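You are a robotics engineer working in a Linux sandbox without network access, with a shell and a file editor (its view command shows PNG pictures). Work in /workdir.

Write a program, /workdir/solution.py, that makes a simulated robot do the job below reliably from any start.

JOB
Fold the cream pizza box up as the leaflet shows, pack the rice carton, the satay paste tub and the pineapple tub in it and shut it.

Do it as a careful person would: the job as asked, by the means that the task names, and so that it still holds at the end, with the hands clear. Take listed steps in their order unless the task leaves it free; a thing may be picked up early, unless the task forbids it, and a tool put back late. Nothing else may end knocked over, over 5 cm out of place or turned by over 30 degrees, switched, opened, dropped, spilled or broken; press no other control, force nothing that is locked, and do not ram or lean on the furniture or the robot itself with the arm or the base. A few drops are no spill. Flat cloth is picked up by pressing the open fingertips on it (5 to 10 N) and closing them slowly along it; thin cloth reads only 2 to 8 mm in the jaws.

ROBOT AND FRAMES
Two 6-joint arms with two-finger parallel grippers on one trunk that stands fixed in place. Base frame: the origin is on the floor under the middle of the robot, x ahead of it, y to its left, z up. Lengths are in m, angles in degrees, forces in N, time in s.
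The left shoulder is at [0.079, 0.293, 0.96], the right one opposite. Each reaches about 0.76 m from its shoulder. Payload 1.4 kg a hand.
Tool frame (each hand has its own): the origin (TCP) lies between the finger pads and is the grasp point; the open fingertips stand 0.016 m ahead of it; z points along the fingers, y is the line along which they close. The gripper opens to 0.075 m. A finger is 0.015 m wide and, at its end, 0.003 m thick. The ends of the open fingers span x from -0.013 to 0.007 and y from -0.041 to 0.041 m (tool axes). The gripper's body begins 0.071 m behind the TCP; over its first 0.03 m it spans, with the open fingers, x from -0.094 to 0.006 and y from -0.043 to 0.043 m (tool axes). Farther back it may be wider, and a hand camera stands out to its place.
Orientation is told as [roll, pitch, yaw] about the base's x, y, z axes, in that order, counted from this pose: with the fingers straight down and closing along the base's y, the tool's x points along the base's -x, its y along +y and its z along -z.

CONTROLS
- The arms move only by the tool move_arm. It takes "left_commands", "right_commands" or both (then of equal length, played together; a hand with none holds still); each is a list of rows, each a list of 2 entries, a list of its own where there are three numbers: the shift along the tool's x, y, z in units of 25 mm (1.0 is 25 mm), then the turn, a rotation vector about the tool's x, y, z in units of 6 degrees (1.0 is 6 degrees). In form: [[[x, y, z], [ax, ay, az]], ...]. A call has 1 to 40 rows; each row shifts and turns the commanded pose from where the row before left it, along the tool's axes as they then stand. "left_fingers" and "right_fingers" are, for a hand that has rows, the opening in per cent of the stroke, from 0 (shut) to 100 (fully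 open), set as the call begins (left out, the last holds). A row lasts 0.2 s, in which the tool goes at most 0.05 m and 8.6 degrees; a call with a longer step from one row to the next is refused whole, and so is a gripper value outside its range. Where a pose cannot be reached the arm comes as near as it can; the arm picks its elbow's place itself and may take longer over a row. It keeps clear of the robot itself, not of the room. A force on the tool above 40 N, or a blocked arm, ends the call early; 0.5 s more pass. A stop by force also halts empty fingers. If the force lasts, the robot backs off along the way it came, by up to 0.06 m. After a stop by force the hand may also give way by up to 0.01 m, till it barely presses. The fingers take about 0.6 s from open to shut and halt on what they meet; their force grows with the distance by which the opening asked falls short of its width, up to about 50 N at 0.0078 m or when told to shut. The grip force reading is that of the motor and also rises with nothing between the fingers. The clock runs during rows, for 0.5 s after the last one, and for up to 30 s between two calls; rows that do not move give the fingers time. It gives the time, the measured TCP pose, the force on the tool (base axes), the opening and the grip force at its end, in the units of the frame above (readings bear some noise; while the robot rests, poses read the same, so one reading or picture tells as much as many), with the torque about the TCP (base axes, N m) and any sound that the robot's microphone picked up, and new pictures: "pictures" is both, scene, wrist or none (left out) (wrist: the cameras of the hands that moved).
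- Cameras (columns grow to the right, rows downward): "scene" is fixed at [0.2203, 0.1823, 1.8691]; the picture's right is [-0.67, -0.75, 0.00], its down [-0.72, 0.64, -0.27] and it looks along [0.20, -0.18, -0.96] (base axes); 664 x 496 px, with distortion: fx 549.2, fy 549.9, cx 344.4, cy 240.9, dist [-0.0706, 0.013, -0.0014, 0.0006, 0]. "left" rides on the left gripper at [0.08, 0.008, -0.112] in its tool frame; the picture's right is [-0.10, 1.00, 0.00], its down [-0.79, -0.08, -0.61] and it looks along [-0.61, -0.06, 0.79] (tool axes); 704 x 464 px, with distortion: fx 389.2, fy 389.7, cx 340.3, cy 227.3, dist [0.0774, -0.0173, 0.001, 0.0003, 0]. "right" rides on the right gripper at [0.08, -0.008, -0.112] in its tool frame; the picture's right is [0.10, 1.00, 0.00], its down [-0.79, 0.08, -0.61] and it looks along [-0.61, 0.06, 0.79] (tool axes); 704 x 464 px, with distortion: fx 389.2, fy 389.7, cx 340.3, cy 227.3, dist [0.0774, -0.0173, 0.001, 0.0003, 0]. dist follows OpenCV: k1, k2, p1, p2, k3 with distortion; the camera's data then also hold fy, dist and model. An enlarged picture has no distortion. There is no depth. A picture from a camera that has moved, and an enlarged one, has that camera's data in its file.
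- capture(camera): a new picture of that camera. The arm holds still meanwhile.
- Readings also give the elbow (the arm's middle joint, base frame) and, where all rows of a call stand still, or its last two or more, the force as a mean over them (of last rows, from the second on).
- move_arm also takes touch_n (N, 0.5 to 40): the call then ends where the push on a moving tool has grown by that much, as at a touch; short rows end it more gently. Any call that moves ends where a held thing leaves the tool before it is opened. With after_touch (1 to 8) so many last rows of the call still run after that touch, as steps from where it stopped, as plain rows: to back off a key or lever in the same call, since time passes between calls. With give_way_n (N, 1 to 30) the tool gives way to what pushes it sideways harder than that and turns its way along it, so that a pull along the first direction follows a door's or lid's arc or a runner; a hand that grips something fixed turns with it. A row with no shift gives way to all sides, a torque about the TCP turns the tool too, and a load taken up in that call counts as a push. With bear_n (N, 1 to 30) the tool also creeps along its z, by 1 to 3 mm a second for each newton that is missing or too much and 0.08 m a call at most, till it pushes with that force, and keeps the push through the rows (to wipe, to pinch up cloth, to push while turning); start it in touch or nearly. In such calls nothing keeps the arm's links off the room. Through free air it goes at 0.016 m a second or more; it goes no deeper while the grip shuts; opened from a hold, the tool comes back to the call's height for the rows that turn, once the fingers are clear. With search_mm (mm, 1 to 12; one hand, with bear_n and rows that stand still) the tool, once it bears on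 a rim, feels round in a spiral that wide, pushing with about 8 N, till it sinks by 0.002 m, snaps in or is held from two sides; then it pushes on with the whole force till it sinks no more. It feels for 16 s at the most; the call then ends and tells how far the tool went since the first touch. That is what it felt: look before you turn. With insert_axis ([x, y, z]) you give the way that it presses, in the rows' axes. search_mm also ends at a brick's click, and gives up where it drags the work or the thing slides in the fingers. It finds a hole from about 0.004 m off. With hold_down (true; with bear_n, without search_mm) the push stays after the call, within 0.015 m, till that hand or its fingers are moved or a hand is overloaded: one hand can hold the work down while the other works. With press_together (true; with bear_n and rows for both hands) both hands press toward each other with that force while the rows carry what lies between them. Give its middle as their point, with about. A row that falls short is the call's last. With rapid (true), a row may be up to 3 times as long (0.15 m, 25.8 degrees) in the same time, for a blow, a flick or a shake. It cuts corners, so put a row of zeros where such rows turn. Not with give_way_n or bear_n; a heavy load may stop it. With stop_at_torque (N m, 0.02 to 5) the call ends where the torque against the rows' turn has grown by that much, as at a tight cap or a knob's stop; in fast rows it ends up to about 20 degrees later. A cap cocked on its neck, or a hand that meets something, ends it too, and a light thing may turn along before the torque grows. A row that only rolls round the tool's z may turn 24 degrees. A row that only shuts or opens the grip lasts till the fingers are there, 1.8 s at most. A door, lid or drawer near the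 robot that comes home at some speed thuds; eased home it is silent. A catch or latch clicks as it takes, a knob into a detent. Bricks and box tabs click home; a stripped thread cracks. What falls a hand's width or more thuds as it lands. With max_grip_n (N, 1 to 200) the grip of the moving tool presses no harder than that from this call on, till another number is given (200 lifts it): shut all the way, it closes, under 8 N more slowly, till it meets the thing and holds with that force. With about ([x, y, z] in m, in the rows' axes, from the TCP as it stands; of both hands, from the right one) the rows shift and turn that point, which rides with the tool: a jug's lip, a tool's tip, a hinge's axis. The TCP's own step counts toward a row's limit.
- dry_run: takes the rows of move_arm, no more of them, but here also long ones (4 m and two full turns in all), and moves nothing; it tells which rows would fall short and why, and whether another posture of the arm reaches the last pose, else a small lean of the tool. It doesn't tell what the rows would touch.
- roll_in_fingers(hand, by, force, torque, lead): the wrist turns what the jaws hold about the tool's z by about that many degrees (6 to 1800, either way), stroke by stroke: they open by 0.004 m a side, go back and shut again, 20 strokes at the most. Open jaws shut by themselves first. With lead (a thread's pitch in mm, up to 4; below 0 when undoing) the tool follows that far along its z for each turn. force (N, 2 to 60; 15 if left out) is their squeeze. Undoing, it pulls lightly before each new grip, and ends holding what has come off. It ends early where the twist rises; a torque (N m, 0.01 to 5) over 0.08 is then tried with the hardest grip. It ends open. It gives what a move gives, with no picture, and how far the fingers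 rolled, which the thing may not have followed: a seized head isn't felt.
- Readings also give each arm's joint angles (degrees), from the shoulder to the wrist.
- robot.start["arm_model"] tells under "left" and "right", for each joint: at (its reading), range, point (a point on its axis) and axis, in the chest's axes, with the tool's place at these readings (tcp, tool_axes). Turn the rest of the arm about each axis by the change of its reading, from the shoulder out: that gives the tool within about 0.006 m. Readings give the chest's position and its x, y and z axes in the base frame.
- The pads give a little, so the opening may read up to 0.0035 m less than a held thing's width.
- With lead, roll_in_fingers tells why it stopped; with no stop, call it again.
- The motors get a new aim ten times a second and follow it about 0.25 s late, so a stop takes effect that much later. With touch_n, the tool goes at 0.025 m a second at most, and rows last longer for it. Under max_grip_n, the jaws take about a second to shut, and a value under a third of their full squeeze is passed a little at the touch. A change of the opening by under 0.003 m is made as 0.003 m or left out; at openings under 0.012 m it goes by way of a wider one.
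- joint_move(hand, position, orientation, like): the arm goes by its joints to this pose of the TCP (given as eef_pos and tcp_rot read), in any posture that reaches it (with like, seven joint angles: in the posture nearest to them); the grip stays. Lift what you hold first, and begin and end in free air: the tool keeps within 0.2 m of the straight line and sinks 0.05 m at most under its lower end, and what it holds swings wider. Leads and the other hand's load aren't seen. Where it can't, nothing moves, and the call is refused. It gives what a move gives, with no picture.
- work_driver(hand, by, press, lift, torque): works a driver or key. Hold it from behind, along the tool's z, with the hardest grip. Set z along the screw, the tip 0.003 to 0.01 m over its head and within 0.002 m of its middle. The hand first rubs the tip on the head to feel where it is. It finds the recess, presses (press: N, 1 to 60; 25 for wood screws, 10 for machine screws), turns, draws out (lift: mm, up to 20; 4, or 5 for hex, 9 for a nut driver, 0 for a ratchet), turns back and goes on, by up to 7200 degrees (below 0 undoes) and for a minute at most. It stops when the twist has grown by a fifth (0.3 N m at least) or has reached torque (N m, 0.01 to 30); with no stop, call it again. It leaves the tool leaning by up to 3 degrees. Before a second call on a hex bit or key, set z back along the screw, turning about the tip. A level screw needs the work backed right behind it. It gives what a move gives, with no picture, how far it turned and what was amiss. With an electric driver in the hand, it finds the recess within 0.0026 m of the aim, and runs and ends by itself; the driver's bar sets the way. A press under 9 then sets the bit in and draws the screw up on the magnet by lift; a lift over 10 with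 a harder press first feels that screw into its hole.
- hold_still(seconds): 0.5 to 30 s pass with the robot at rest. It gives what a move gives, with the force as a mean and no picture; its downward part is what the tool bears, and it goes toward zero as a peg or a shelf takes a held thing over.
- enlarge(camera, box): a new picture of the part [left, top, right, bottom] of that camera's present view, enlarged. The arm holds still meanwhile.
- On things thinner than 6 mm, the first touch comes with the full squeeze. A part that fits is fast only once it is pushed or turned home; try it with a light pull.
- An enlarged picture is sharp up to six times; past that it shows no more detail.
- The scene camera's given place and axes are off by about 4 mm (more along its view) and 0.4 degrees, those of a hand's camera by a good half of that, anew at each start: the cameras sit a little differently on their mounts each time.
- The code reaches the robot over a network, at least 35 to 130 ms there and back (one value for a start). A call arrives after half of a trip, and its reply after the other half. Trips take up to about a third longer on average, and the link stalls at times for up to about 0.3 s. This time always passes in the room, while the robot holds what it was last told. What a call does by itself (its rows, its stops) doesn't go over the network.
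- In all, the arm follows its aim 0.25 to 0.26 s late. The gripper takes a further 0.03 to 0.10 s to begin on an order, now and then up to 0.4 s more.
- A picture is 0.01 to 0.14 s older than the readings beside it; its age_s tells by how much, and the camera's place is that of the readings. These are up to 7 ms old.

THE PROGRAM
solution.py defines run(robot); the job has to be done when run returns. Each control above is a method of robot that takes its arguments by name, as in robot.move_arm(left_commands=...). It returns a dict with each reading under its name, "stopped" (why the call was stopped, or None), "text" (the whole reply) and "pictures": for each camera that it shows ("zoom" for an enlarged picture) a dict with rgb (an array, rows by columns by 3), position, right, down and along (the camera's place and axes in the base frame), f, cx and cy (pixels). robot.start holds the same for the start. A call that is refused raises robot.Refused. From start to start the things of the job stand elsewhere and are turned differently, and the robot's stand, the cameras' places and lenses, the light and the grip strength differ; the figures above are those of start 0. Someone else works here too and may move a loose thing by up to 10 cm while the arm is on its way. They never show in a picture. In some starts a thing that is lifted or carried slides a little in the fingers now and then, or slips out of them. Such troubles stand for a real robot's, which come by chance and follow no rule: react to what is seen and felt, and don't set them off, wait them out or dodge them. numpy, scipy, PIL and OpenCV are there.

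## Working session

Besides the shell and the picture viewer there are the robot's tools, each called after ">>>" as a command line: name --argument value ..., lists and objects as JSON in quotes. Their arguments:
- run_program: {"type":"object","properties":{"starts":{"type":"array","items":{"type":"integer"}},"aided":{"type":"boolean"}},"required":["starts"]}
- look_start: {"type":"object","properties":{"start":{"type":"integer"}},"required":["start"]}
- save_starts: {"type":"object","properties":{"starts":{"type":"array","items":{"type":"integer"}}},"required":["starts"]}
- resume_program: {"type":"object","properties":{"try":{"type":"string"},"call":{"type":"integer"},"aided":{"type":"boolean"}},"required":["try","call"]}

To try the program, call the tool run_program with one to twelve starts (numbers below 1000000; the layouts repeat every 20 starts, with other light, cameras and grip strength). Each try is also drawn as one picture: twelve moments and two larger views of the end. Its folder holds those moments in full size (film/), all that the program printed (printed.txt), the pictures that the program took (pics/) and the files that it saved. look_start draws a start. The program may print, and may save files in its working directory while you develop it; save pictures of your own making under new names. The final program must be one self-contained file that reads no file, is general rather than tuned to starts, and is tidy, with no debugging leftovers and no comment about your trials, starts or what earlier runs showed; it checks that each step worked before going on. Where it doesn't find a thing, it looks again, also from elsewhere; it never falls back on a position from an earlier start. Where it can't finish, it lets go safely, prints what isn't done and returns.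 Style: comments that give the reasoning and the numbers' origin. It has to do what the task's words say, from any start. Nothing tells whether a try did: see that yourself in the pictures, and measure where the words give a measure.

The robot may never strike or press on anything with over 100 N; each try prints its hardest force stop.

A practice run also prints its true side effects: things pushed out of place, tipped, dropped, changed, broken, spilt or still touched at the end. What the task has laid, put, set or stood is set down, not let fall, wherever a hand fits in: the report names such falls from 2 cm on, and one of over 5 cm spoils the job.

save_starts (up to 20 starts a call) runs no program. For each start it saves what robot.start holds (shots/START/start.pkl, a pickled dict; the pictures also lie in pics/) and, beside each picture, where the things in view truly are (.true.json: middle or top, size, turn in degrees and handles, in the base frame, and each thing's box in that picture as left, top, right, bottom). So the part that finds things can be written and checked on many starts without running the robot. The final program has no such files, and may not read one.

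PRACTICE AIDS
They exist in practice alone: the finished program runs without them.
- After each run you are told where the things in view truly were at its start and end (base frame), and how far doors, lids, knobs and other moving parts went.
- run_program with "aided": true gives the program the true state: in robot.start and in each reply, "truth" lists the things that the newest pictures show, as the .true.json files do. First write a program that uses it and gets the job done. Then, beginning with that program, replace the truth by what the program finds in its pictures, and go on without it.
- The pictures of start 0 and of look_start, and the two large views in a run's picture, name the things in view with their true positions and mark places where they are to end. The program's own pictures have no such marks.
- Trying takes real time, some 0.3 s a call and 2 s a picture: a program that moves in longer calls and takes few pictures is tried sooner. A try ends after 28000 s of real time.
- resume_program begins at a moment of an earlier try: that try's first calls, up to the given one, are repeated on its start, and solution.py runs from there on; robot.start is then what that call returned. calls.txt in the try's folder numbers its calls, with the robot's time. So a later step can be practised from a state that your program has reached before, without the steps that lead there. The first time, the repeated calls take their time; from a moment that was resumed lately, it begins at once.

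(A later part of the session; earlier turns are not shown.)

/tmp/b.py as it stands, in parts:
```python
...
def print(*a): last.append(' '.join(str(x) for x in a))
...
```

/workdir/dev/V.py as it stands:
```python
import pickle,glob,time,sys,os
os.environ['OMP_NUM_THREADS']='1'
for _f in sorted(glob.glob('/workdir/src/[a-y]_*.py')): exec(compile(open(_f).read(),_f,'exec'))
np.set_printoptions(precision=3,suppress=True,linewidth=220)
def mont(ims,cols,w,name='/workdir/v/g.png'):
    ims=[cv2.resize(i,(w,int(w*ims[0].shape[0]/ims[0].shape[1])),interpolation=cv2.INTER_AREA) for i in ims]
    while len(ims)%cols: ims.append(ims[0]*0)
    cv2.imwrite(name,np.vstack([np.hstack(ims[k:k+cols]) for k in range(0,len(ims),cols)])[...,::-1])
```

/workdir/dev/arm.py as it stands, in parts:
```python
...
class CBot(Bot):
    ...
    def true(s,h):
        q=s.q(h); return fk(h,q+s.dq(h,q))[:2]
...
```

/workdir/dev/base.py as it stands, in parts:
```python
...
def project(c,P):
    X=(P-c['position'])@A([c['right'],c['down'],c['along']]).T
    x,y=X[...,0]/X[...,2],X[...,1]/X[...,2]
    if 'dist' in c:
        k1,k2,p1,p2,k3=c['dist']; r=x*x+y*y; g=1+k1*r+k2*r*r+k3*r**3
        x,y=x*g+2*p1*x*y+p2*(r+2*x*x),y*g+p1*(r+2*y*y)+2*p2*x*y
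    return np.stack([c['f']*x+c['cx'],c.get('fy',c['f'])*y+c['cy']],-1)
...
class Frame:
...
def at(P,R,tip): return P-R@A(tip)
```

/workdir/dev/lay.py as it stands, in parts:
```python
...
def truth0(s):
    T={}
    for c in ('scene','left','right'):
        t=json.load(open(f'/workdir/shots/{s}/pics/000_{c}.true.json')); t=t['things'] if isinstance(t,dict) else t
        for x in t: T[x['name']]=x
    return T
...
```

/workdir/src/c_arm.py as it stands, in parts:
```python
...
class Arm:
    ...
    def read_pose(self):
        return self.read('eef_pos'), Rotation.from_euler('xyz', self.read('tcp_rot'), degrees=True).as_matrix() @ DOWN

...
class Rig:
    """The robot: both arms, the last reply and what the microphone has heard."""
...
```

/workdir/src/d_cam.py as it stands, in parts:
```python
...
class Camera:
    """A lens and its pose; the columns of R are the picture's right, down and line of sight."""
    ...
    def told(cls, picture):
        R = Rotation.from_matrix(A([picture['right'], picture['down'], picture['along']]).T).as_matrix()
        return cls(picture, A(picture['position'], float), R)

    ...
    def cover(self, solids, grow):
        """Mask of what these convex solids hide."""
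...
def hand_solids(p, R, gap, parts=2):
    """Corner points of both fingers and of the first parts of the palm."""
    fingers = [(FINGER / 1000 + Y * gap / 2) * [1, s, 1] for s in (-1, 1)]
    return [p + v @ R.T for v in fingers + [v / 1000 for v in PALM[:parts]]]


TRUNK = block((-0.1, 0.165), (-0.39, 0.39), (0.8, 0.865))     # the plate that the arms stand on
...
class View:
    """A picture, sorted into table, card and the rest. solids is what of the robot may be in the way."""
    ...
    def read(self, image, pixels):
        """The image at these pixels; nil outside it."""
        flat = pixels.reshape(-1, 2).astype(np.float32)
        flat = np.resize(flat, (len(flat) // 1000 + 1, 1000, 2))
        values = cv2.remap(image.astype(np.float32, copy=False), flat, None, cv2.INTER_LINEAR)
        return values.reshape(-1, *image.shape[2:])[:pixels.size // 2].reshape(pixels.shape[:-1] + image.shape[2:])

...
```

```bash
cd /workdir; cat dev/lidp.py; for f in e20 e23 e24 e25 e26 e30 e31; do echo "## $f"; cat dev/$f.py; done; cat dev/model.py; cat dev/mk dev/at dev/call dev/lg dev/L.py
```

```text
TRAY={'side-':90,'side+':90,'fear-':90,'fear+':90,'bear-':91,'bear+':91,'front':90,'top':90,'inner':90}
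def lid_axes(F,st,s):
    """origin on wing s's crease at the lid's hinge; u toward the lid's middle, v inner normal, k along the crease"""
    Q,t=posed(st)['lid']; R=F.R@Q; return F.P(*(Q@[s*77,131.5,1.5]+t)),-s*R[:,0],R[:,2],R[:,1]
def swung(st,i): return {**st,'back':st['back']+.55*i,'lid':st['lid']+.45*i}
def twist_grid(F,st,s,lean,ph,io,d=26,k0=130):
    p=np.zeros((len(ph),len(io),3)); R=np.zeros((len(ph),len(io),3,3))
    for j,i in enumerate(io):
        o,u,v,k=lid_axes(F,swung(st,i),s); w=-u*col(cosd(ph))+v*col(sind(ph))
        z=-(k*cosd(lean)+w*sind(lean)); x=-w*cosd(lean)+k*sind(lean); R[:,j]=np.stack([x,np.cross(z,x),z],-1); p[:,j]=o+(w*d+k*k0)/1000-z*.016
    return p,R
def flap_grid(F,st,c,lean,ph,io,d=16):
    p=np.zeros((len(ph),len(io),3)); R=np.zeros((len(ph),len(io),3,3))
    for j,i in enumerate(io):
        Q,t=posed(swung(st,i))['lid']; X=F.R@Q; w=X[:,1]*col(cosd(ph))+X[:,2]*col(sind(ph)); e=c*X[:,0]
        z=-w*cosd(lean)-e*sind(lean); x=e*cosd(lean)-w*sind(lean); R[:,j]=np.stack([x,np.cross(z,x),z],-1); p[:,j]=F.P(*(Q@[c*10,294.6,1.5]+t))+w*d/1000-z*.016
    return p,R
def best_path(m,io):
    """cheapest path through the grid, one row a step"""
    cost=np.clip(20-m,0,None)**2+(m<3)*1e4+abs(io)*.5; V=cost[0]+(io!=0)*1e6; back=[]
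    for r in cost[1:]:
        T=A([V,np.r_[V[1:],1e9]+3,np.r_[1e9,V[:-1]]+3]); back.append(np.arange(len(io))+A([0,1,-1])[T.argmin(0)]); V=r+T.min(0)
    j=[V.argmin()]
    for b in back[::-1]: j.append(b[j[-1]])
    j=A(j[::-1]); return j,m[np.arange(len(j)),j].min()
def margin(h,p,R,gap=.01):
    q,m=vik(h,p,R); return np.minimum(m,body_gap(h,vcaps(h,q,gap))*1000+5)
def front_grip(F,lean=25,c=-1,x=0,z=20):
    e=c*F.ex; R=tool(-UP*cosd(lean)-e*sind(lean),e); return F.P(x,-83,z)-R@A(T0),R
def lift_way(F,st,angs,deep,follow,tilt,gap=.06,lean=0,H=3.5):
    g,R,sg=pads(-F.ey,(tilt,),(lean,)); i=int(np.argmin(R[:,:,0]@F.ex)); R=R[i]; tip=A([0,sg[i]*gap/2,.015]); way=[]; a0=angs[0]
    for a in angs:
        Q,t=posed({'back':min(a,90),'lid':max(a-90,0)})['flap']; Rr=rv(F.ex,follow*(a-a0))@R; n=F.R@Q[:,2]; k=F.R@Q[:,1]; w=np.clip((a-70)/20,0,1)
        P=F.P(*(Q@[0,331,1]+t))+(Rr[:,2]*(1-w)-k*w)*deep/1000
        way.append((P-Rr@tip,Rr,-k*H*np.interp(a,[30,75],[1,0])+n*min(1.4,(a-a0)*.12),tip))
    return way
LID=('back','lid','flap','wing-','wing+')
def hold_front(b,F,N=8):
    p,R=front_grip(F); travel(b,'right',p+UP*.05,R,50); b.move('right',(p+UP*.03,R)); b.settle('right'); b.move('right',(p,R),step=.01); b.move('right',(p,R),0,hold=3,max_grip_n=30)
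    b.move('right',(p,R,-UP*N,T0),step=.01); b.tips('right',F)
def raise_lid(b,F,a0,top,cams=('left',)):
    h='left'; flat=a0<3
    way=lift_way(F,{},[0,1.5,3,5,8,12,17,23,30,top],0,.55,4) if flat else lift_way(F,{},[a0,a0+2,a0+5]+list(np.arange(a0+10,top,7.))+[top],12,-.28,16,.035)
    p,R,f,tip=way[0]; out=F.ey
    travel(b,h,p+out*.007+UP*.03,R,80 if flat else 47); b.move(h,(p+out*.007+UP*.008,R)); b.settle(h)
    b.move(h,[(p+out*.007,R),(p+out*.007,R,-UP*2*flat,tip)],step=.003); b.move(h,(p,R,f-UP*2*flat,tip),step=.004); b.tips(h,F)
    for i in range(1,len(way),3):
        b.move(h,way[i:i+3],step=.012); b.tips(h,F); shot(b,F,f'lid{top}_{i}',*LID,cams=cams)
    back=way[:len(way)//3:-1]; p,R=back[-1][:2]
    b.move(h,[x[:2] for x in back]+[(p+out*.03,R),(p+out*.03+UP*.04,R)],step=.03)
def carry(b,F,G,N=0):
    n=int(max(abs(G.yaw-F.yaw)/6,np.linalg.norm(G.c-F.c)/.015))+1
    b.move('right',[front_grip(Frame(F.c+(G.c-F.c)*k/n,F.yaw+(G.yaw-F.yaw)*k/n),z=22) for k in range(n+1)]); b.settle('right'); b.move('right',(*front_grip(G),-UP*N,T0))
def twist(b,F,st,n,top,lean,cams=('left',),**kw):
    h='left'; a0=st.get(n,0); ph=np.linspace(a0,top,int((top-a0)/8)+2); io=np.arange(-36,25,6)
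    p,R=flap_grid(F,st,-1,lean,ph,io,**kw) if n=='flap' else twist_grid(F,st,1 if n[-1]=='+' else -1,lean,ph,io,**kw)
    j,m=best_path(margin(h,p,R),io); way=[(p[i,k],R[i,k]) for i,k in enumerate(j)]; print('twist',n,'margin',round(m),io[j]); p,R=way[0]; z=R[:,2]
    travel(b,h,p-z*.05,R,45,top=p[2]+.05); b.move(h,(p-z*.03,R)); b.settle(h); b.move(h,(p,R),step=.01); b.settle(h,1); shot(b,F,f'{n}0',*LID,cams=cams); b.move(h,(p,R),0,hold=4,max_grip_n=200); b.tips(h,F)
    for i in range(1,len(way),3):
        b.move(h,way[i:i+3],step=.012); b.tips(h,F,f'{ph[min(i+2,len(ph)-1)]:.0f}'); print('      M',A(b.last[h+'_moment']),'rot err',round(ang(b.true(h)[1],b.want[h][1]),1)); shot(b,F,f'{n}{i}',*LID,cams=cams)
    back=[w for w,a in zip(way,ph) if a>.6*(top-20)][::-1]; p,R=back[-1]
    b.move(h,back); b.move(h,(p,R),35,hold=2); b.move(h,(p-R[:,2]*.06,R),step=.015); shot(b,F,f'{n}rel',*LID,cams=cams)
def again(robot,cal=14):
    b=CBot(robot,CAL[cal]); b.cmd=dict(CMD); return b
def panel_grip(F,st,n,spot,toward,cam,tilt=0):
    """hand pose with the tips at spot (flat mm) of panel n; the fingers point along the flat direction toward (deg), the camera to side cam"""
    Q,t=posed(st)[n]; X=F.R@Q; z=X@A([cosd(toward),sind(toward),0]); x=cam*np.cross(X[:,2],z); R=np.stack([x,np.cross(z,x),z],1)
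    return F.P(*(Q@[*spot,1.5]+t))-z*.016,R
def between(keys,step=8):
    out=[keys[0]]
    for a,c in zip(keys,keys[1:]):
        n=int(max(abs(c[k]-a[k]) for k in a)/step)+1; out+=[{k:a[k]+(c[k]-a[k])*i/n for k in a} for i in range(1,n+1)]
    return out
def S(*a): return dict(zip(('back','lid','flap'),a))
def pick_flap_grip(F,sts,other):
    best=None
    for cam in (-1,1):
        for lean in (-40,-25,-12,0,12,25,40):
            for x in (-30,0,30):
                w=[panel_grip(F,s,'flap',(x,307),-90+lean,cam) for s in sts]; p,R=A([a for a,_ in w]),A([a for _,a in w]); q,m=vik('left',p,R); C=vcaps('left',q,.003)
                m=min(m.min(),body_gap('left',C).min()*1000+5); d=vapart(C,other).min()*1000; sc=min(m,20)+min(d,30)*.5-abs(lean)*.1-abs(x)*.02
                if best is None or sc>best[0]: best=sc,w,(cam,lean,x,round(m),round(d))
    print('flap grip',best[2]); return best[1]
def drive_flap(b,F,keys,nback,tag):
    h='left'; sts=between(keys); way=pick_flap_grip(F,sts,vcaps('right',b.q('right'),.009)); p,R=way[0]; z=R[:,2]
    travel(b,h,p-z*.06,R,45,top=p[2]+.06); b.move(h,(p-z*.03,R)); b.settle(h); b.move(h,(p,R),step=.01); b.settle(h,1); shot(b,F,f'{tag}0',*LID,cams=(h,)); b.move(h,(p,R),0,hold=4,max_grip_n=200); b.tips(h,F)
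    for i in range(1,len(way),3):
        b.move(h,way[i:i+3],step=.012); b.settle(h,1,tol=.003); b.tips(h,F,str({k:round(v) for k,v in sts[min(i+2,len(sts)-1)].items()})); shot(b,F,f'{tag}{i}',*LID,cams=('scene',))
    p,R=way[-1]; b.move(h,(p,R),35,hold=2); b.move(h,(p-R[:,2]*.06,R),step=.015); shot(b,F,f'{tag}rel',*LID,cams=(h,))
def grasp(P,az,lean):
    e=A([cosd(az),sind(az),0]); R=tool(-UP*cosd(lean)-e*sind(lean),e); return P-R@A(T0),R
def pack(b,F,name,spot,azs,tipz=13):
    h='right'; c=A(b.T[name]['centre']); P=A([c[0],c[1],.749+tipz/1000]); best=None
    for lean in (25,32):
        put=grasp(F.P(*spot,3+tipz),F.yaw+180,lean)
        for az in azs:
            get=grasp(P,az,lean); m=min(ik(h,*get)[1],ik(h,*put)[1],ik(h,get[0]+UP*.08,get[1])[1],25)-lean*.1-abs(ik(h,*get)[0][5])*.02
            if best is None or m>best[0]: best=m,get,put,az,lean
    m,(p,R),(q,Q),az,lean=best; print('pack',name,round(m),az,lean)
    travel(b,h,p+UP*.06,R,100); b.move(h,(p+UP*.035,R)); b.settle(h); b.move(h,(p,R),step=.01); b.settle(h,1); b.move(h,(p,R),0,hold=4,max_grip_n=15); b.tips(h,F); g=b.last['right_finger_gap']; print('gap',g)
    travel(b,h,q+UP*.07,Q,top=.85); b.move(h,(q+UP*.05,Q)); b.settle(h); b.move(h,(q+UP*.004,Q),step=.01); b.settle(h,1); b.move(h,(q,Q,-UP*2,T0),step=.004); b.tips(h,F)
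    b.move(h,(q,Q),(g+.008)/.075*100,hold=2); b.move(h,(q+UP*.07,Q),step=.015); b.snap('right','r'+name[:4]); print('   placed',F.inv(A(b.T[name]['centre'])),b.T[name]['yaw'],'box',b.T['box']['centre'],b.T['box']['yaw'])
def lid_pose(i): bk=np.interp(i,[20,45,125],[10,22,90]); return {'back':bk,'lid':i-bk}
def shut(b,F,st):
    g,R,_=pads(F.ey,(45,),(0,)); Rr=R[np.argmin(R[:,:,0]@F.ex)]; g,R,_=pads(-F.ey,(45,),(0,)); Rl=R[np.argmin(R[:,:,0]@F.ex)]
    r=lambda y,z,fy=0,fz=0:(F.P(-30,y,z)-Rr@A(T0),Rr,F.R@A([0,fy,fz]),A(T0))
    def l(i,N=None,away=0):
        Q,t=posed(lid_pose(i))['lid']; k=np.interp(i,[45,85,130],[151,132,142]); n=F.R@Q[:,2]; lean=(163-k)*np.tan(np.radians(max(0,63-i)))
        return F.P(*(Q@[40,131.5+k,-2-lean-away]+t))-Rl@A(T0),Rl,n*(np.interp(i,[41,100,160],[.3,1.8,2.5]) if N is None else N),A(T0)
    print('margins',[round(ik('left',*l(i)[:2])[1]) for i in (41,90,130,180)],round(ik('right',*r(-83,48)[:2])[1]))
    travel(b,'right',*r(-83,80)[:2],0); b.move('right',r(-83,56)); b.settle('right'); b.move('right',[r(-83,48),r(-83,48,0,-7)],step=.005); b.tips('right',F)
    i0=st['back']+st['lid']; p,R=l(i0,0,10)[:2]; travel(b,'left',p-R[:,2]*.06,R,0); b.move('left',(p,R)); b.settle('left',1)
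    for a,c in ((i0,70),(70,100),(100,120),(120,130),(130,140),(140,150),(150,161)):
        b.move('left',[l(i) for i in np.linspace(a,c,5)[1:]],step=.012); b.tips('left',F,str(c)); shot(b,F,f'shut{c}',*LID,cams=('right',))
        if np.linalg.norm(b.last['left_ft_force'])>12: raise SystemError('jam')
    b.move('right',r(-83,51),step=.01); b.move('right',[r(-78,51,1.5),r(-71,51,3.5)],step=.005); b.tips('right',F); shot(b,F,'push',*LID,cams=('right',))
    for c in (165,169,173):
        b.move('left',l(c,3),step=.005); b.tips('left',F,str(c)); shot(b,F,f'shut{c}',*LID,cams=('right',))
    b.move('right',[r(-85,54),r(-120,90)],step=.01); shot(b,F,'off',*LID,cams=('right',))
    for N in (4,8,12):
        b.move('left',l(180,N),step=.008); b.tips('left',F,f'N{N}'); shot(b,F,f'down{N}',*LID,cams=('right',))
    b.move('left',[l(180,0),l(180,0,40)],step=.005); shot(b,F,'free',*LID,cams=('right',)); park(b,'left','right'); b.r.hold_still(seconds=20)
def tilted(F,a):
    G=Frame(F.c,F.yaw); Q=rv(F.ex,a); piv=F.P(0,-88,0); G.c=piv+Q@(F.c-piv); G.R=Q@F.R; G.ey=G.R[:,1]; return G
def front_grip(F,lean=25,c=-1,x=0,z=20):
    e=c*F.ex; R=tool(-F.R[:,2]*cosd(lean)-e*sind(lean),e); return F.P(x,-83,z)-R@A(T0),R

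def carry(b,F,G,t0=0,t1=0,N=0):
    n=int(max(abs(G.yaw-F.yaw)/6,np.linalg.norm(G.c-F.c)/.015,abs(t1-t0)/4))+1
    b.move('right',[front_grip(tilted(Frame(F.c+(G.c-F.c)*k/n,F.yaw+(G.yaw-F.yaw)*k/n),t0+(t1-t0)*k/n),z=21) for k in range(n+1)]); b.settle('right'); b.move('right',(*front_grip(tilted(G,t1)),-UP*N,T0))
def tframe(b,tl):
    bx=b.T['box']; G=tilted(Frame(bx['centre'],bx['yaw']),tl); print('tilt',bx['tilt'],'z',bx['centre'][2],G.P(0,0,1.5)[2]); G.c=G.c+A(bx['centre'])-G.P(0,0,1.5); return G
def shut(b,F,st):
    g,R,_=pads(F.ey,(29,),(0,)); Rr=R[np.argmin(R[:,:,0]@F.ex)]; g,R,_=pads(-F.ey,(45,),(0,)); Rl=R[np.argmin(R[:,:,0]@F.ex)]
    r=lambda y,z,fy=0,fz=0:(F.P(-30,y,z)-Rr@A(T0),Rr,F.R@A([0,fy,fz]),A(T0))
    def l(i,N=None,away=0):
        Q,t=posed(lid_pose(i))['lid']; k=np.interp(i,[45,90,130],[151,115,120]); n=F.R@Q[:,2]; lean=(163-k)*np.tan(np.radians(max(0,63-i)))
        return F.P(*(Q@[40,131.5+k,-2-lean-away]+t))-Rl@A(T0),Rl,n*(np.interp(i,[41,100,160],[.3,1.8,2.5]) if N is None else N),A(T0)
    travel(b,'right',*r(-85,80)[:2],0); b.move('right',r(-85,56)); b.settle('right'); b.move('right',[r(-85,48),r(-85,48,0,-7)],step=.005); b.tips('right',F)
    i0=st['back']+st['lid']; p,R=l(i0,0,10)[:2]; travel(b,'left',p-R[:,2]*.06,R,0); b.move('left',(p,R)); b.settle('left',1)
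    for a,c in ((i0,70),(70,100),(100,130),(130,150),(150,163)):
        b.move('left',[l(i) for i in np.linspace(a,c,7)[1:]],step=.012); b.tips('left',F,str(c)); shot(b,F,f'shut{c}',*LID,cams=('right',))
        if np.linalg.norm(b.last['left_ft_force'])>12: raise SystemError('jam')
    b.move('right',r(-87,59),step=.01); b.tips('right',F); b.move('right',[r(-80,57,2,-1),r(-71,53,4,-1)],step=.005); b.tips('right',F); shot(b,F,'push',*LID,cams=('right',))
    for c in (166,169,172):
        b.move('left',l(c,4),step=.005); b.tips('left',F,str(c)); b.tips('right',F); shot(b,F,f'shut{c}',*LID,cams=('right',))
    b.move('right',[r(-85,54),r(-120,90)],step=.01); shot(b,F,'off',*LID,cams=('right',))
    for N in (4,8,12):
        b.move('left',l(180,N),step=.008); b.tips('left',F,f'N{N}'); shot(b,F,f'down{N}',*LID,cams=('right',))
    b.move('left',[l(180,0),l(180,0,40)],step=.005); shot(b,F,'free',*LID,cams=('right',)); park(b,'left','right'); b.r.hold_still(seconds=20)
def shut(b,F,st):
    g,R,_=pads(F.ey,(15,),(0,)); Rr=R[np.argmin(R[:,:,0]@F.ex)]; g,R,_=pads(-F.ey,(45,),(0,)); Rl=R[np.argmin(R[:,:,0]@F.ex)]
    r=lambda y,z,fy=0,fz=0:(F.P(-15,y,z)-Rr@A(T0),Rr,F.R@A([0,fy,fz]),A(T0))
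    def l(i,N=None,away=0,fy=0):
        Q,t=posed(lid_pose(i))['lid']; k=np.interp(i,[45,115,130],[151,88,90]); n=F.R@Q[:,2]; lean=(163-k)*np.tan(np.radians(max(0,63-i)))
        return F.P(*(Q@[25,131.5+k,-2-lean-away]+t))-Rl@A(T0),Rl,n*(np.interp(i,[41,100,160],[.3,1.8,3]) if N is None else N)+F.ey*fy,A(T0)
    travel(b,'right',*r(-95,70)[:2],0); b.move('right',r(-95,30)); b.settle('right'); b.move('right',r(-92,30),step=.005); b.tips('right',F)
    i0=st['back']+st['lid']; p,R=l(i0,0,10)[:2]; travel(b,'left',p-R[:,2]*.06,R,0); b.move('left',(p,R)); b.settle('left',1)
    for a,c in ((i0,70),(70,100),(100,132),(132,150),(150,163)):
        if a==132: b.move('right',[r(-112,35),r(-112,60)]); b.settle('right')
        b.move('left',[l(i) for i in np.linspace(a,c,7)[1:]],step=.012); b.tips('left',F,str(c)); shot(b,F,f'shut{c}',*LID,cams=('right',))
        if np.linalg.norm(b.last['left_ft_force'])>12: raise SystemError('jam')
    b.move('right',r(-96,60),step=.005); b.tips('right',F); b.move('left',l(164,4,0,-2)); shot(b,F,'pre',*LID,cams=('right',))
    def each(i,k): b.tips('right',F,f'{i} {k}'); shot(b,F,f'push{i}',*LID,cams=('right',))
    lead(b,'right',[r(*x)+((0,0,0),) for x in ((-87,58,2,-1),(-78,55,3,-1),(-70,53,4,-1))],tol=.002,each=each)
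    for c in (166,169,172):
        b.move('left',l(c,5,0,-2),step=.005); b.tips('left',F,str(c)); b.tips('right',F); shot(b,F,f'shut{c}',*LID,cams=('right',))
    b.move('right',[r(-85,54),r(-120,90)],step=.01); shot(b,F,'off',*LID,cams=('right',))
    for N in (4,8,12):
        b.move('left',l(180,N),step=.008); b.tips('left',F,f'N{N}'); shot(b,F,f'down{N}',*LID,cams=('right',))
    b.move('left',[l(180,0),l(180,0,40)],step=.005); shot(b,F,'free',*LID,cams=('right',)); park(b,'left','right'); b.r.hold_still(seconds=20)
## e20
def run(robot):
    b=CBot(robot,CAL[14]); park(b,'left','right')
    seesaw(b,*look(b),1)
    seesaw(b,*look(b),-1)
    F,st=look(b); overfold_side(b,F,st,1,st['side+'])
    F,st=look(b); overfold_side(b,F,st,-1,st['side-']); look(b)
## e23
def run(robot):
    b=resumed(robot); st={'side-':89.4,'side+':72.7,'fear-':-31.4,'bear-':-31.5,'fear+':83}
    for n in ('fear-','bear+','bear-'):
        F,s=look(b); fold_ear(b,F,st,n); st['side'+n[-1]]=b.T[TRUE['side'+n[-1]]]['now']
    look(b)
## e24
def run(robot):
    b=resumed(robot); st={'side-':83.9,'side+':75.8,'fear-':91.2,'fear+':83.1,'bear-':91.9,'bear+':93.0}
    F,s=look(b); lift_front(b,F,st,80)
    if st['front']<25: return
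    F,s=look(b); roll(b,F,st); look(b)
## e25
def run(robot):
    b=resumed(robot); st={'side-':83.9,'side+':75.8,'fear-':91.2,'fear+':83.1,'bear-':91.9,'bear+':93.0,'front':41.2}
    F,s=look(b); roll(b,F,st); look(b); b.zoom(F.P(0,60,0),.25,'zend')
## e26
def run(robot):
    b=resumed(robot); F,st=look(b); hold_front(b,F); F,st=look(b)
    raise_lid(b,F,0,38,cams=('scene',)); F,st=look(b)
    raise_lid(b,F,7,106,cams=()); park(b,'left'); F,st=look(b); b.zoom(F.P(0,60,0),.25,'zup')
    G=Frame((.42,.06),50); carry(b,F,G); F,st=look(b); b.snap('right'); st=state(b); print(st); b.zoom(F.P(0,60,0),.25,'zturn')
    twist(b,F,st,'wing+',156,25); park(b,'left'); F,st=look(b); b.snap('right'); st=state(b)
    twist(b,F,st,'wing-',156,25); park(b,'left'); F,st=look(b); b.zoom(F.P(0,60,0),.25,'zend')
## e30
def both(b,tag=''):
    b.snap('right'); return look(b,tag)
def run(robot):
    b=again(robot); F,st=both(b); G=Frame((.40,.04),55)
    carry(b,F,G,0,15,6); F,st=both(b); st.setdefault('lid',11.5)
    twist(b,tframe(b,15),st,'wing+',168,30,d=29,k0=133); park(b,'left'); F,st=both(b)
    twist(b,tframe(b,15),st,'wing-',168,30,d=29,k0=133); park(b,'left'); F,st=both(b); b.zoom(F.P(0,60,0),.25,'zwings')
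    carry(b,G,Frame((.385,.05),0),15,0,8); F,st=both(b)
    drive_flap(b,F,[S(st['back'],st['lid'],st['flap']),S(18,6,50),S(14,6,132),S(22,10,70)],0,'flap'); park(b,'left'); F,st=both(b); b.zoom(F.P(0,60,0),.25,'zflap')
    p,R=front_grip(F); b.move('right',(p,R)); b.move('right',(p,R),40,hold=2); b.move('right',(p+UP*.06,R)); park(b,'right'); F,st=look(b)
    y=b.T['rice carton']['yaw']
    pack(b,F,'rice carton',(0,38),(y,y+180)); F,st=look(b)
    pack(b,F,'pineapple tub',(34,-32),range(0,360,15)); F,st=look(b)
    pack(b,F,'satay paste tub',(-34,-32),range(0,360,15)); park(b,'right'); F,st=look(b); b.zoom(F.P(0,60,0),.2,'zpacked')
    shut(b,F,st); look(b); b.zoom(F.P(0,0,0),.15,'zend')
## e31
def run(robot):
    b=resumed(robot); F,st=look(b)
    shut(b,F,{'back':21.2,'lid':11}); look(b); b.zoom(F.P(0,0,0),.15,'zend')
TH=3.0
def _sym(half): return half+[(-x,y) for x,y in half[::-1]]
def _panels():
    X,Y=A([1.,0,0]),A([0,1.,0]); P={}
    P['base']=(None,None,None,_sym([(81.5,-86.5),(81.5,86.5)]))
    P['front']=('base',(0,-86.5),-X,_sym([(83,-131.7),(83,-92),(81.5,-86.5)]))
    P['top']=('front',(0,-131.5),-X,_sym([(78.7,-138.5),(78.7,-131.5)]))
    P['inner']=('top',(0,-138.5),-X,_sym([(28,-181.5),(30,-184.5),(60,-184.5),(62,-181.5),(75.8,-181.5),(78.7,-138.5)]))
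    P['back']=('base',(0,86.5),X,_sym([(81.5,86.5),(81.5,131.7)]))
    P['lid']=('back',(0,131.5),X,_sym([(77.5,131.5),(77.5,294.6)]))
    P['flap']=('lid',(0,294.6),X,_sym([(72,294.6),(60.5,331)]))
    for s,n in ((-1,'-'),(1,'+')):
        m=lambda pts:[(s*x,y) for x,y in pts][::s]
        P['side'+n]=('base',(s*81.5,0),-s*Y,m([(81.5,-83.5),(126.3,-83.5),(126.3,83.5),(81.5,83.5)]))
        P['fear'+n]=('side'+n,(s*104,-83.3),-X,m([(84.5,-142),(115,-142),(124.7,-122),(124.7,-83.5),(84.5,-83.5)]))
        P['bear'+n]=('side'+n,(s*104,83.3),X,m([(84.5,83.5),(124.7,83.5),(124.7,115.5),(115,135.3),(84.5,135.3)]))
        P['wing'+n]=('lid',(s*77,213),-s*Y,m([(77,138),(84.5,139.3),(92,144.3),(99,152.5),(106.5,164.3),(113.7,178.7),(113.7,273),(77,286.7)]))
    return P
PANELS=_panels()
TRUE={'front':'front wall','top':'wall top','inner':'inner wall','back':'back wall','lid':'lid','flap':'lid flap','side-':'left side','side+':'right side','fear-':'left front ear','fear+':'right front ear','bear-':'left back ear','bear+':'right back ear','wing-':'left lid wing','wing+':'right lid wing'}
def posed(angles):
    """panel -> (R,t): flat blank coordinates (mm) into the box frame"""
    T={}
    for n,(par,piv,ax,_) in PANELS.items():
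        if par is None: T[n]=(np.eye(3),np.zeros(3)); continue
        R,t=T[par]; Q=rv(ax,angles.get(n,0.)); p=A([*piv,TH/2]); T[n]=(R@Q,t+R@(p-Q@p))
    return T
def _inside(poly,q):
    x,y=q[...,0],q[...,1]; c=np.zeros(x.shape,bool)
    for (x0,y0),(x1,y1) in zip(poly,poly[1:]+poly[:1]):
        if y0!=y1: c^=((y0>y)!=(y1>y))&(x<x0+(y-y0)*(x1-x0)/(y1-y0))
    return c
def outline(step=4.,clear=5.):
    """points on the blank's free edges: panel, flat xy, outward normal"""
    out=[]
    for n,(_,_,_,poly) in PANELS.items():
        for a,b in zip(poly,poly[1:]+poly[:1]):
            a,b=A(a,float),A(b,float); L=np.linalg.norm(b-a)
            if L<6: continue
            t=(b-a)/L; nn=A([t[1],-t[0]]); k=int((L-3)/step)+1
            for s in (np.arange(k)+.5)/k*(L-3)+1.5:
                q=a+t*s
                if not any(_inside(P[3],A([q+nn*d for d in (1,clear/2,clear)])).any() for P in PANELS.values()): out.append((n,q,nn))
    return [o[0] for o in out],A([o[1] for o in out]),A([o[2] for o in out])
def _grid(poly,step=8.):
    v=A(poly,float); lo,hi=v.min(0),v.max(0)
    g=np.stack(np.meshgrid(np.arange(lo[0]+step/2,hi[0],step),np.arange(lo[1]+step/2,hi[1],step)),-1).reshape(-1,2)
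    e=[a+(b-a)*t for a,b in zip(v,np.roll(v,-1,0)) for t in np.linspace(0,1,int(np.linalg.norm(b-a)/4)+1,endpoint=False)]
    q=np.r_[g[_inside(poly,g)],e]; return np.c_[q,np.full(len(q),TH/2)]
GRID={n:_grid(P[3]) for n,P in PANELS.items()}
def cloud(F,angles,names=None):
    return F.c+np.vstack([GRID[n]@Q.T+t for n,(Q,t) in posed(angles).items() if names is None or n in names])@F.R.T/1000
#!/bin/bash
cd /workdir; cat dev/base.py dev/kin.py dev/vk.py dev/model.py dev/pnp.py dev/arm.py dev/plan.py dev/exe.py dev/lidp.py dev/cmd.py dev/$1.py > solution.py; python3 -m py_compile solution.py
#!/usr/bin/env python3
# at NNN TIME -> writes dev/cmd.py with the commanded poses then; prints the call
import sys,glob,pickle,subprocess
d=glob.glob(f'/workdir/runs/{sys.argv[1]}*')[0]; t=float(sys.argv[2]); f=open(d+'/data.pkl','rb'); best=None
while True:
    try: c,r=pickle.load(f)
    except EOFError: break
    if r['t']<=t+.01: best=c,r['t']
open('/workdir/dev/cmd.py','w').write('CMD={'+','.join(f"'{h}':(A({p.round(5).tolist()}),Rot.from_matrix({R.round(6).tolist()}).as_matrix())" for h,(p,R) in best[0].items())+'}\n')
print(d.split('/')[-1],best[1],subprocess.run(f'grep -m1 " {best[1]} s" {d}/calls.txt',shell=True,capture_output=True,text=True).stdout[:100])
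#!/bin/bash
# call NNN time -> call number
grep -m1 " $2 s" /workdir/runs/$1*/calls.txt
#!/bin/bash
d=$(ls -d /workdir/runs/* | tail -1); [ -n "$1" ] && d=$(ls -d /workdir/runs/$1* | head -1); cut -c1-200 $d/log.txt; tail -5 $d/printed.txt | cut -c1-300
import glob,json,time
for _f in ('base','kin','vk','model','pnp','arm','plan','exe','lidp','caps','chk'): exec(open(f'/workdir/dev/{_f}.py').read())
print=builtins.print
```

View /workdir/start0/pics/000_scene.png

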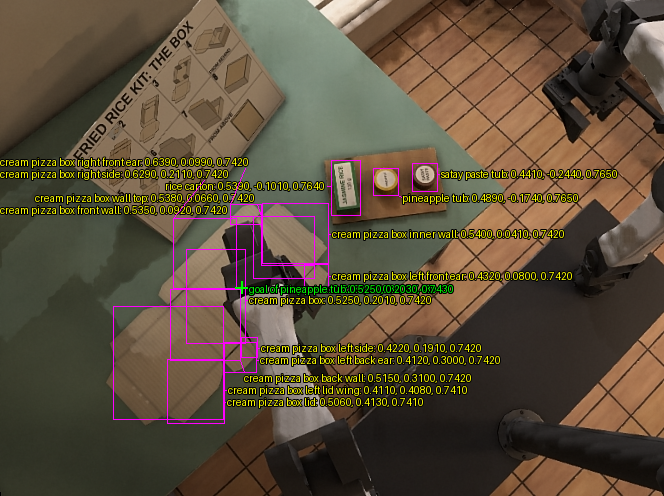

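```bash
cd /workdir; python3 - <<'E'
import json
t=json.load(open('shots/14/pics/000_scene.true.json'))
t=t['things'] if isinstance(t,dict) else t
for x in t[:30]: print({k:v for k,v in x.items() if k!='box'})
E
cat dev/vk.py | sed -n '/def hands/,/^def /p'; ls runs | tail -8; ls shots | tr '\n' ' '; cat /tmp/e.py; df -h /workdir | tail -1
```

```text
{'name': 'cream pizza box', 'centre': [0.385, 0.036, 0.742], 'size': [0.163, 0.173, 0.003], 'yaw': -4.0, 'tilt': 0, 'foot_top_z': [0.74, 0.743]}
{'name': 'rice carton', 'centre': [0.541, -0.269, 0.764], 'size': [0.11, 0.05, 0.03], 'yaw': -99.0, 'tilt': 0, 'foot_top_z': [0.749, 0.779]}
{'name': 'cream pizza box inside', 'top': [0.385, 0.038, 0.743], 'size': [0.136, 0.136], 'yaw': -4.0}
{'name': 'satay paste tub', 'centre': [0.37, -0.243, 0.765], 'size': [0.052, 0.052, 0.033], 'yaw': -99.0, 'tilt': 0, 'foot_top_z': [0.749, 0.782]}
{'name': 'pineapple tub', 'centre': [0.454, -0.256, 0.765], 'size': [0.052, 0.052, 0.033], 'yaw': -99.0, 'tilt': 0, 'foot_top_z': [0.749, 0.782]}
{'name': 'cream pizza box left side', 'centre': [0.281, 0.043, 0.742], 'moves': 'turns', 'axis': [0.07, 1.0, 0.0], 'pivot': [0.303, 0.041, 0.742], 'now': -0.0, 'shut_open': [90.0, 0.0]}
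{'name': 'cream pizza box left back ear', 'centre': [0.288, 0.151, 0.742], 'handles': [[0.299, 0.17, 0.742]], 'moves': 'turns', 'axis': [1.0, -0.07, 0.0], 'pivot': [0.286, 0.126, 0.742], 'now': -0.0, 'shut_open': [90.0, 0.0]}
{'name': 'rice kit board', 'centre': [0.454, -0.256, 0.744], 'size': [0.15, 0.25, 0.009], 'yaw': -99.0, 'tilt': 0, 'foot_top_z': [0.74, 0.749]}
{'name': 'cream pizza box back wall', 'centre': [0.392, 0.145, 0.742], 'moves': 'turns', 'axis': [1.0, -0.07, 0.0], 'pivot': [0.39, 0.122, 0.742], 'now': -0.0, 'shut_open': [90.0, 0.0]}
{'name': 'cream pizza box inner wall', 'centre': [0.374, -0.124, 0.742], 'handles': [[0.373, -0.138, 0.741]], 'moves': 'turns', 'axis': [-1.0, 0.07, 0.0], 'pivot': [0.376, -0.102, 0.742], 'now': 0.0, 'shut_open': [90.0, 0.0]}
{'name': 'cream pizza box wall top', 'centre': [0.376, -0.099, 0.742], 'moves': 'turns', 'axis': [-1.0, 0.07, 0.0], 'pivot': [0.376, -0.095, 0.742], 'now': 0.0, 'shut_open': [90.0, 0.0]}
{'name': 'cream pizza box left front ear', 'centre': [0.274, -0.069, 0.742], 'handles': [[0.281, -0.091, 0.742]], 'moves': 'turns', 'axis': [-1.0, 0.07, 0.0], 'pivot': [0.275, -0.04, 0.742], 'now': -0.0, 'shut_open': [90.0, 0.0]}
{'name': 'cream pizza box front wall', 'centre': [0.377, -0.073, 0.742], 'moves': 'turns', 'axis': [-1.0, 0.07, 0.0], 'pivot': [0.379, -0.051, 0.742], 'now': -0.0, 'shut_open': [90.0, 0.0]}
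{'name': 'cream pizza box right side', 'centre': [0.489, 0.029, 0.742], 'moves': 'turns', 'axis': [-0.07, -1.0, 0.0], 'pivot': [0.466, 0.03, 0.742], 'now': -0.0, 'shut_open': [90.0, 0.0]}
{'name': 'cream pizza box left lid wing', 'centre': [0.305, 0.258, 0.741], 'handles': [[0.294, 0.269, 0.741]], 'moves': 'turns', 'axis': [0.07, 1.0, 0.0], 'pivot': [0.322, 0.254, 0.741], 'now': 0.0, 'shut_open': [90.0, 0.0]}
{'name': 'cream pizza box right back ear', 'centre': [0.496, 0.137, 0.742], 'handles': [[0.493, 0.157, 0.742]], 'moves': 'turns', 'axis': [1.0, -0.07, 0.0], 'pivot': [0.495, 0.112, 0.742], 'now': -0.0, 'shut_open': [90.0, 0.0]}
def hands(F,leans,towards,spins):
    g=A([(l,t,s) for l in leans for t in (towards if l else towards[:1]) for s in spins],float)
    d=lambda a:np.stack([cosd(a),sind(a),0*a],-1)@F.R.T; c=d(g[:,2])
    return g,Rot.from_rotvec(np.cross(UP,d(g[:,1]))*col(g[:,0]),degrees=True).as_matrix()@np.stack([c,np.cross(-UP,c),-UP+0*c],-1)
LOWPTS=A([(-94,y,-36) for y in (-24,24)]+[(7,y,-48) for y in (-26,26)]+[(x,y,-60) for x in (-94,6) for y in (-43,43)]+[(100,y,z) for y in (-21,21) for z in (-105,-135)])/1000
def pick_holder(h,P,N,ways,gap,F,want=.02,verbose=True,pts=None):
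054_start14
055_start14
056_start14
057_start14
058_start14
059_start13
059_start4
059_start6
0 1 10 11 12 13 14 15 16 17 18 19 2 3 4 5 6 7 8 9 exec(open('/workdir/dev/V.py').read()); exec('BOARD'+open('/workdir/dev/lay.py').read().split('BOARD')[1])
def draw(view,box,cam=None):
    v=view.camera.picture['rgb'].copy(); cam=cam or view.camera
    P,uv,n,o,_=contour(box,cam,CREASES); ok=o&in_sight(view,box,P,uv)
    v[~view.open]//=2
    off=np.arange(-3,3.1,.5); c,_=view.edge(uv[:,None]+n[:,None]*col(off),n[:,None]); d=off[c.argmax(1)]
    for a,z,m in zip(uv[ok],d[ok],c.max(1)[ok]): cv2.circle(v,tuple(int(z*16) for z in a),24,(255,255,0) if m<.6 else (255,0,0) if z>.9 else (0,0,255) if z<-.9 else (0,255,0),-1,shift=4)
    return v
ims=[]
class Rb: pass
for s in (6,4,13):
    rec=pickle.load(open(f'/workdir/runs/059_start{s}/rec.pkl','rb')); rb=Rb(); rb.start=rec[0]['reply']; rig=Rig(rb); t=time.time()
    shots=[];views=[]
    for r in rec:
        rig.reply=r['reply']; arm={'left':rig.left,'right':rig.right}.get(r['cam']); shots.append(Shot(r['pic'],arm)); views.append(View(shots[-1].told,[TRUNK]+(hand_solids(*arm.read_pose(),0) if arm else [])))
    box,sc=seek_box(views[:1],Box(Frame(.4,.15,0)),180,.6); box=refine(views[:1],box,{},(.01,.01,3,0),(0,0),shades=False)[0]
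    for rough in (True,False):
        res=[sight_blank(v,box,rough) for v in views]; S=[(sh,box.frame,*r) for sh,r in zip(shots,res) if r]
        E,(F,)=fit_errors(rig,S)
        print(s,len(S),F.place,BLANK[s],round(time.time()-t,1))
        for k in E: print('   ',E[k].round(2))
        print('   chi',[round(norm(w@difference(carried(c,(f.origin,f.R),(F.origin,F.R)),sh.camera(E[sh.arm]))),1) for sh,f,c,w in S].__repr__().replace('np.float64',''))
        box=Box(F)
        for v,sh in zip(views,shots): v.camera=sh.camera(E[sh.arm])
    ims+=[draw(views[i],box) for i in (7,13)]
mont(ims,3,660)
/dev/vda        252G  3.6G   78G   5% /
```

```bash
cd /workdir; cat > /tmp/a.py <<'E'
exec(open('/workdir/dev/V.py').read())
class Rb: pass
rec=pickle.load(open('/workdir/runs/059_start6/rec.pkl','rb')); st=pickle.load(open('shots/6/start.pkl','rb'))
ims=[]
for reply,pic,n,gap in ((st,st['pictures']['left'],'left',.075),(rec[3]['reply'],rec[3]['pic'],'left',0),(st,st['pictures']['right'],'right',.075),(rec[12]['reply'],rec[12]['pic'],'right',0)):
    rb=Rb(); rb.start=reply; rig=Rig(rb); arm=getattr(rig,n); c=Camera.told(pic); m=c.cover(hand_solids(*arm.read_pose(),gap),6); v=pic['rgb'].copy()
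    v=(255*(v/255)**.6).astype(np.uint8); cv2.drawContours(v,cv2.findContours(m.astype(np.uint8),cv2.RETR_LIST,cv2.CHAIN_APPROX_NONE)[0],-1,(255,0,0),1); ims.append(v); print(m.mean())
mont(ims,2,600)
E
python3 /tmp/a.py
```

```text
0.32555654878526646
0.25564202096394983
0.3214023315047022
0.25472668495297807
```

View /workdir/v/g.png

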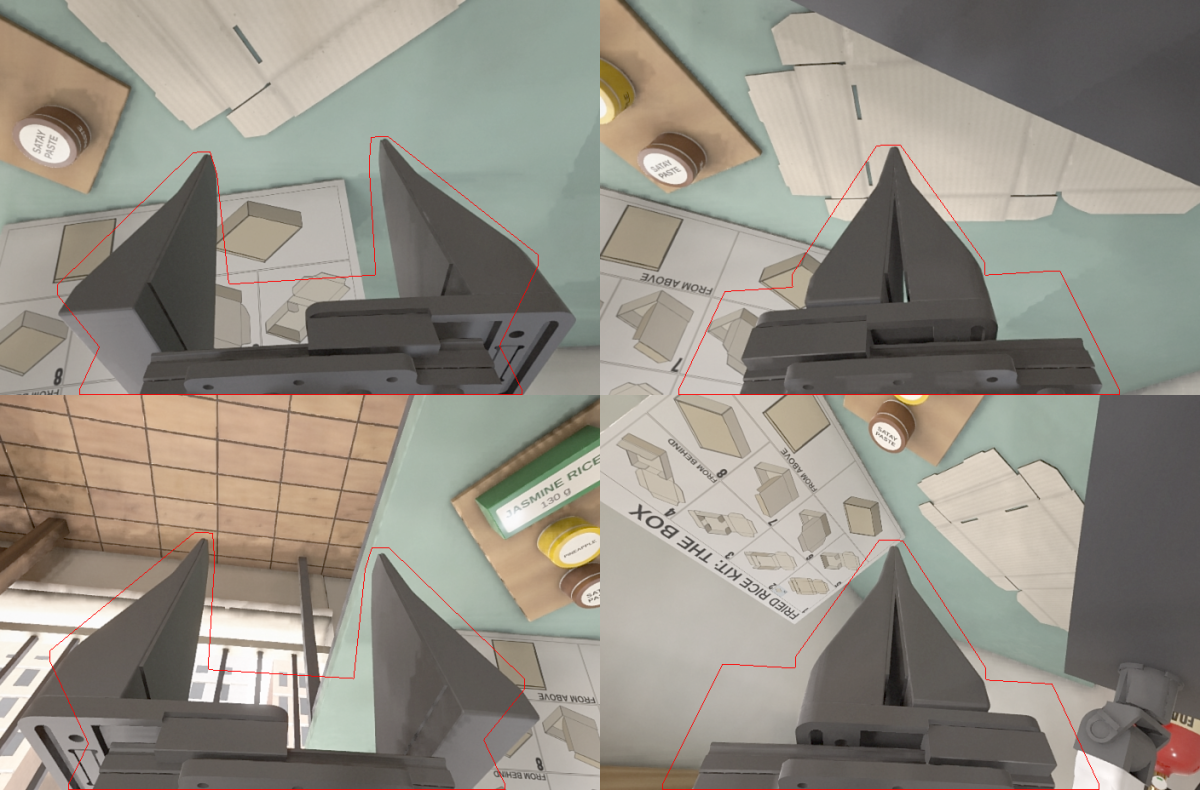

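```bash
cd /workdir; ls runs/058_start14/pics | tail -4; f=$(ls runs/058_start14/pics/*zoom*.json | head -1); cat $f; echo; cat $(ls runs/058_start14/pics/*scene.json | head -1); echo; sed -n '/def snap/,/def tips/p' dev/base.py | head -30; grep -n "def settle" -A8 dev/arm.py; grep -n "def move" -A8 dev/arm.py
cat > /tmp/a.py <<'E'
exec(open('/workdir/dev/V.py').read()); import json; exec(open('dev/lay.py').read())
class Rb: pass
ims=[]; H={}
for s in range(20):
    st=pickle.load(open(f'shots/{s}/start.pkl','rb')); T=truth0(s); c=Camera.told(st['pictures']['scene']); v=View(c,[TRUNK])
    b=T['rice kit board'] if 'rice kit board' in T else None
    if not b: continue
    F=Frame(*b['centre'][:2],b['yaw']); g=np.stack(np.meshgrid(np.arange(-100,100.),np.arange(-150,150.),indexing='ij'),-1); P=F.at(np.dstack([g,np.full(g.shape[:2],40)]))
    ims.append(v.read(c.picture['rgb'],c.project(P)).astype(np.uint8))
mont(ims,5,300)
E
python3 /tmp/a.py
```

```text
832_scene.json
832_scene.png
833_zoom.json
833_zoom.png
{"position": [0.1932, -0.192, 1.7185], "right": [0.5394, -0.8421, 0.0], "down": [-0.7887, -0.5052, -0.3503], "along": [0.295, 0.189, -0.9366], "f": 1271.0, "cx": 520.6, "cy": 195.4, "age_s": 0.108}
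{"position": [0.1932, -0.192, 1.7185], "right": [0.5394, -0.8421, 0.0], "down": [-0.7887, -0.5052, -0.3503], "along": [0.295, 0.189, -0.9366], "f": 638.8, "cx": 344.4, "cy": 240.9, "fy": 639.7, "dist": [-0.0706, 0.013, -0.0014, 0.0006, 0], "model": "radial", "age_s": 0.093}
    def snap(s,cam,name=None):
        r=s.r.capture(camera=cam); s.note(r); pic=r['pictures'][cam]
        if name: s.save(name,pic)
        return pic
    def zoom(s,P,rad,name=None,cam='scene'):
        c=s.r.start['pictures'][cam] if cam=='scene' and 'scene' in s.r.start['pictures'] else s.snap(cam)
        uv=project(c,A([P],float))[0]; d=np.linalg.norm(A(P)-c['position']); w=rad*c['f']/d; H,W=c['rgb'].shape[:2]
        b=[max(0,uv[0]-w*W/H),max(0,uv[1]-w),min(W,uv[0]+w*W/H),min(H,uv[1]+w)]
        r=s.r.enlarge(camera=cam,box=[int(x) for x in b]); s.note(r); pic=r['pictures']['zoom']
        if name: s.save(name,pic)
        return pic
    def crop(s,cam,box,name):
        r=s.r.enlarge(camera=cam,box=box); s.note(r); s.save(name,r['pictures']['zoom'])
    def angles(s,tag=''):
        b=s.T['box']
        print(tag,'box',b['centre'],b['yaw'],b['tilt'],' '.join(f"{''.join(w[0] for w in k.split()).upper()}={v['now']:.0f}" for k,v in s.T.items() if 'now' in v and k in s.new and abs(v['now'])>0.6),'| unseen',','.join(''.join(w[0] for w in k.split()).upper() for k,v in s.T.items() if ('now' in v or k=='box') and k not in s.new))
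def project(c,P):
    X=(P-c['position'])@A([c['right'],c['down'],c['along']]).T
    x,y=X[...,0]/X[...,2],X[...,1]/X[...,2]
    if 'dist' in c:
        k1,k2,p1,p2,k3=c['dist']; r=x*x+y*y; g=1+k1*r+k2*r*r+k3*r**3
        x,y=x*g+2*p1*x*y+p2*(r+2*x*x),y*g+p1*(r+2*y*y)+2*p2*x*y
    return np.stack([c['f']*x+c['cx'],c.get('fy',c['f'])*y+c['cy']],-1)
def unit(v): v=A(v,float); return v/np.linalg.norm(v)
def tool(z,xh):
    z=unit(z); x=unit(A(xh,float)-z*(z@A(xh,float))); return np.stack([x,np.cross(z,x),z],1)
UP=A([0,0,1.])
class Frame:
    def __init__(s,c,yaw):
        s.c=A([c[0],c[1],0.74]); s.R=rv(UP,yaw); s.ex,s.ey=s.R[:,0],s.R[:,1]; s.yaw=yaw
32:    def settle(s,h,n=2,tol=0.0007,**kw):
33-        for k in range(n):
34-            p,R=s.want[h]; t,T=s.true(h)
35-            if np.linalg.norm(p-t)<tol and ang(R,T)<0.5: break
36-            s.trim[h]=np.clip(s.trim[h]+0.8*(ik(h,p,R)[0]-ik(h,t,T)[0]),-1.5,1.5); s.move(h,(p,R),**kw)
37-    def servo(s,h,way,tip,tol=.003,n=3,fmax=14,each=None,gain=.8,**kw):
38-        off=ik(h,*s.cmd[h])[0]+s.dq(h,s.q(h))-ik(h,*s.true(h))[0]
39-        for i,(p,R) in enumerate(w[:2] for w in way):
40-            q=ik(h,p,R)[0]
21:    def move(s,h,way,f=None,step=0.03,hold=0,**kw):
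22-        """way: list of (p,R[,force,tip])"""
23-        if isinstance(way,tuple): way=[way]
24-        cmds=[]; a=s.cmd[h]
25-        for w in way:
26-            c=s.aim(h,*w); cmds+=s.line(a,c,step); a=c
27-        s.want[h]=way[-1][:2]
28-        r=s.play({h:cmds+[cmds[-1]]*hold},{} if f is None else {h:f},**kw)
29-        if r['stopped'] and 'left the tool' in r['stopped']: return s.move(h,way[-1],f,step,hold,**kw)
```

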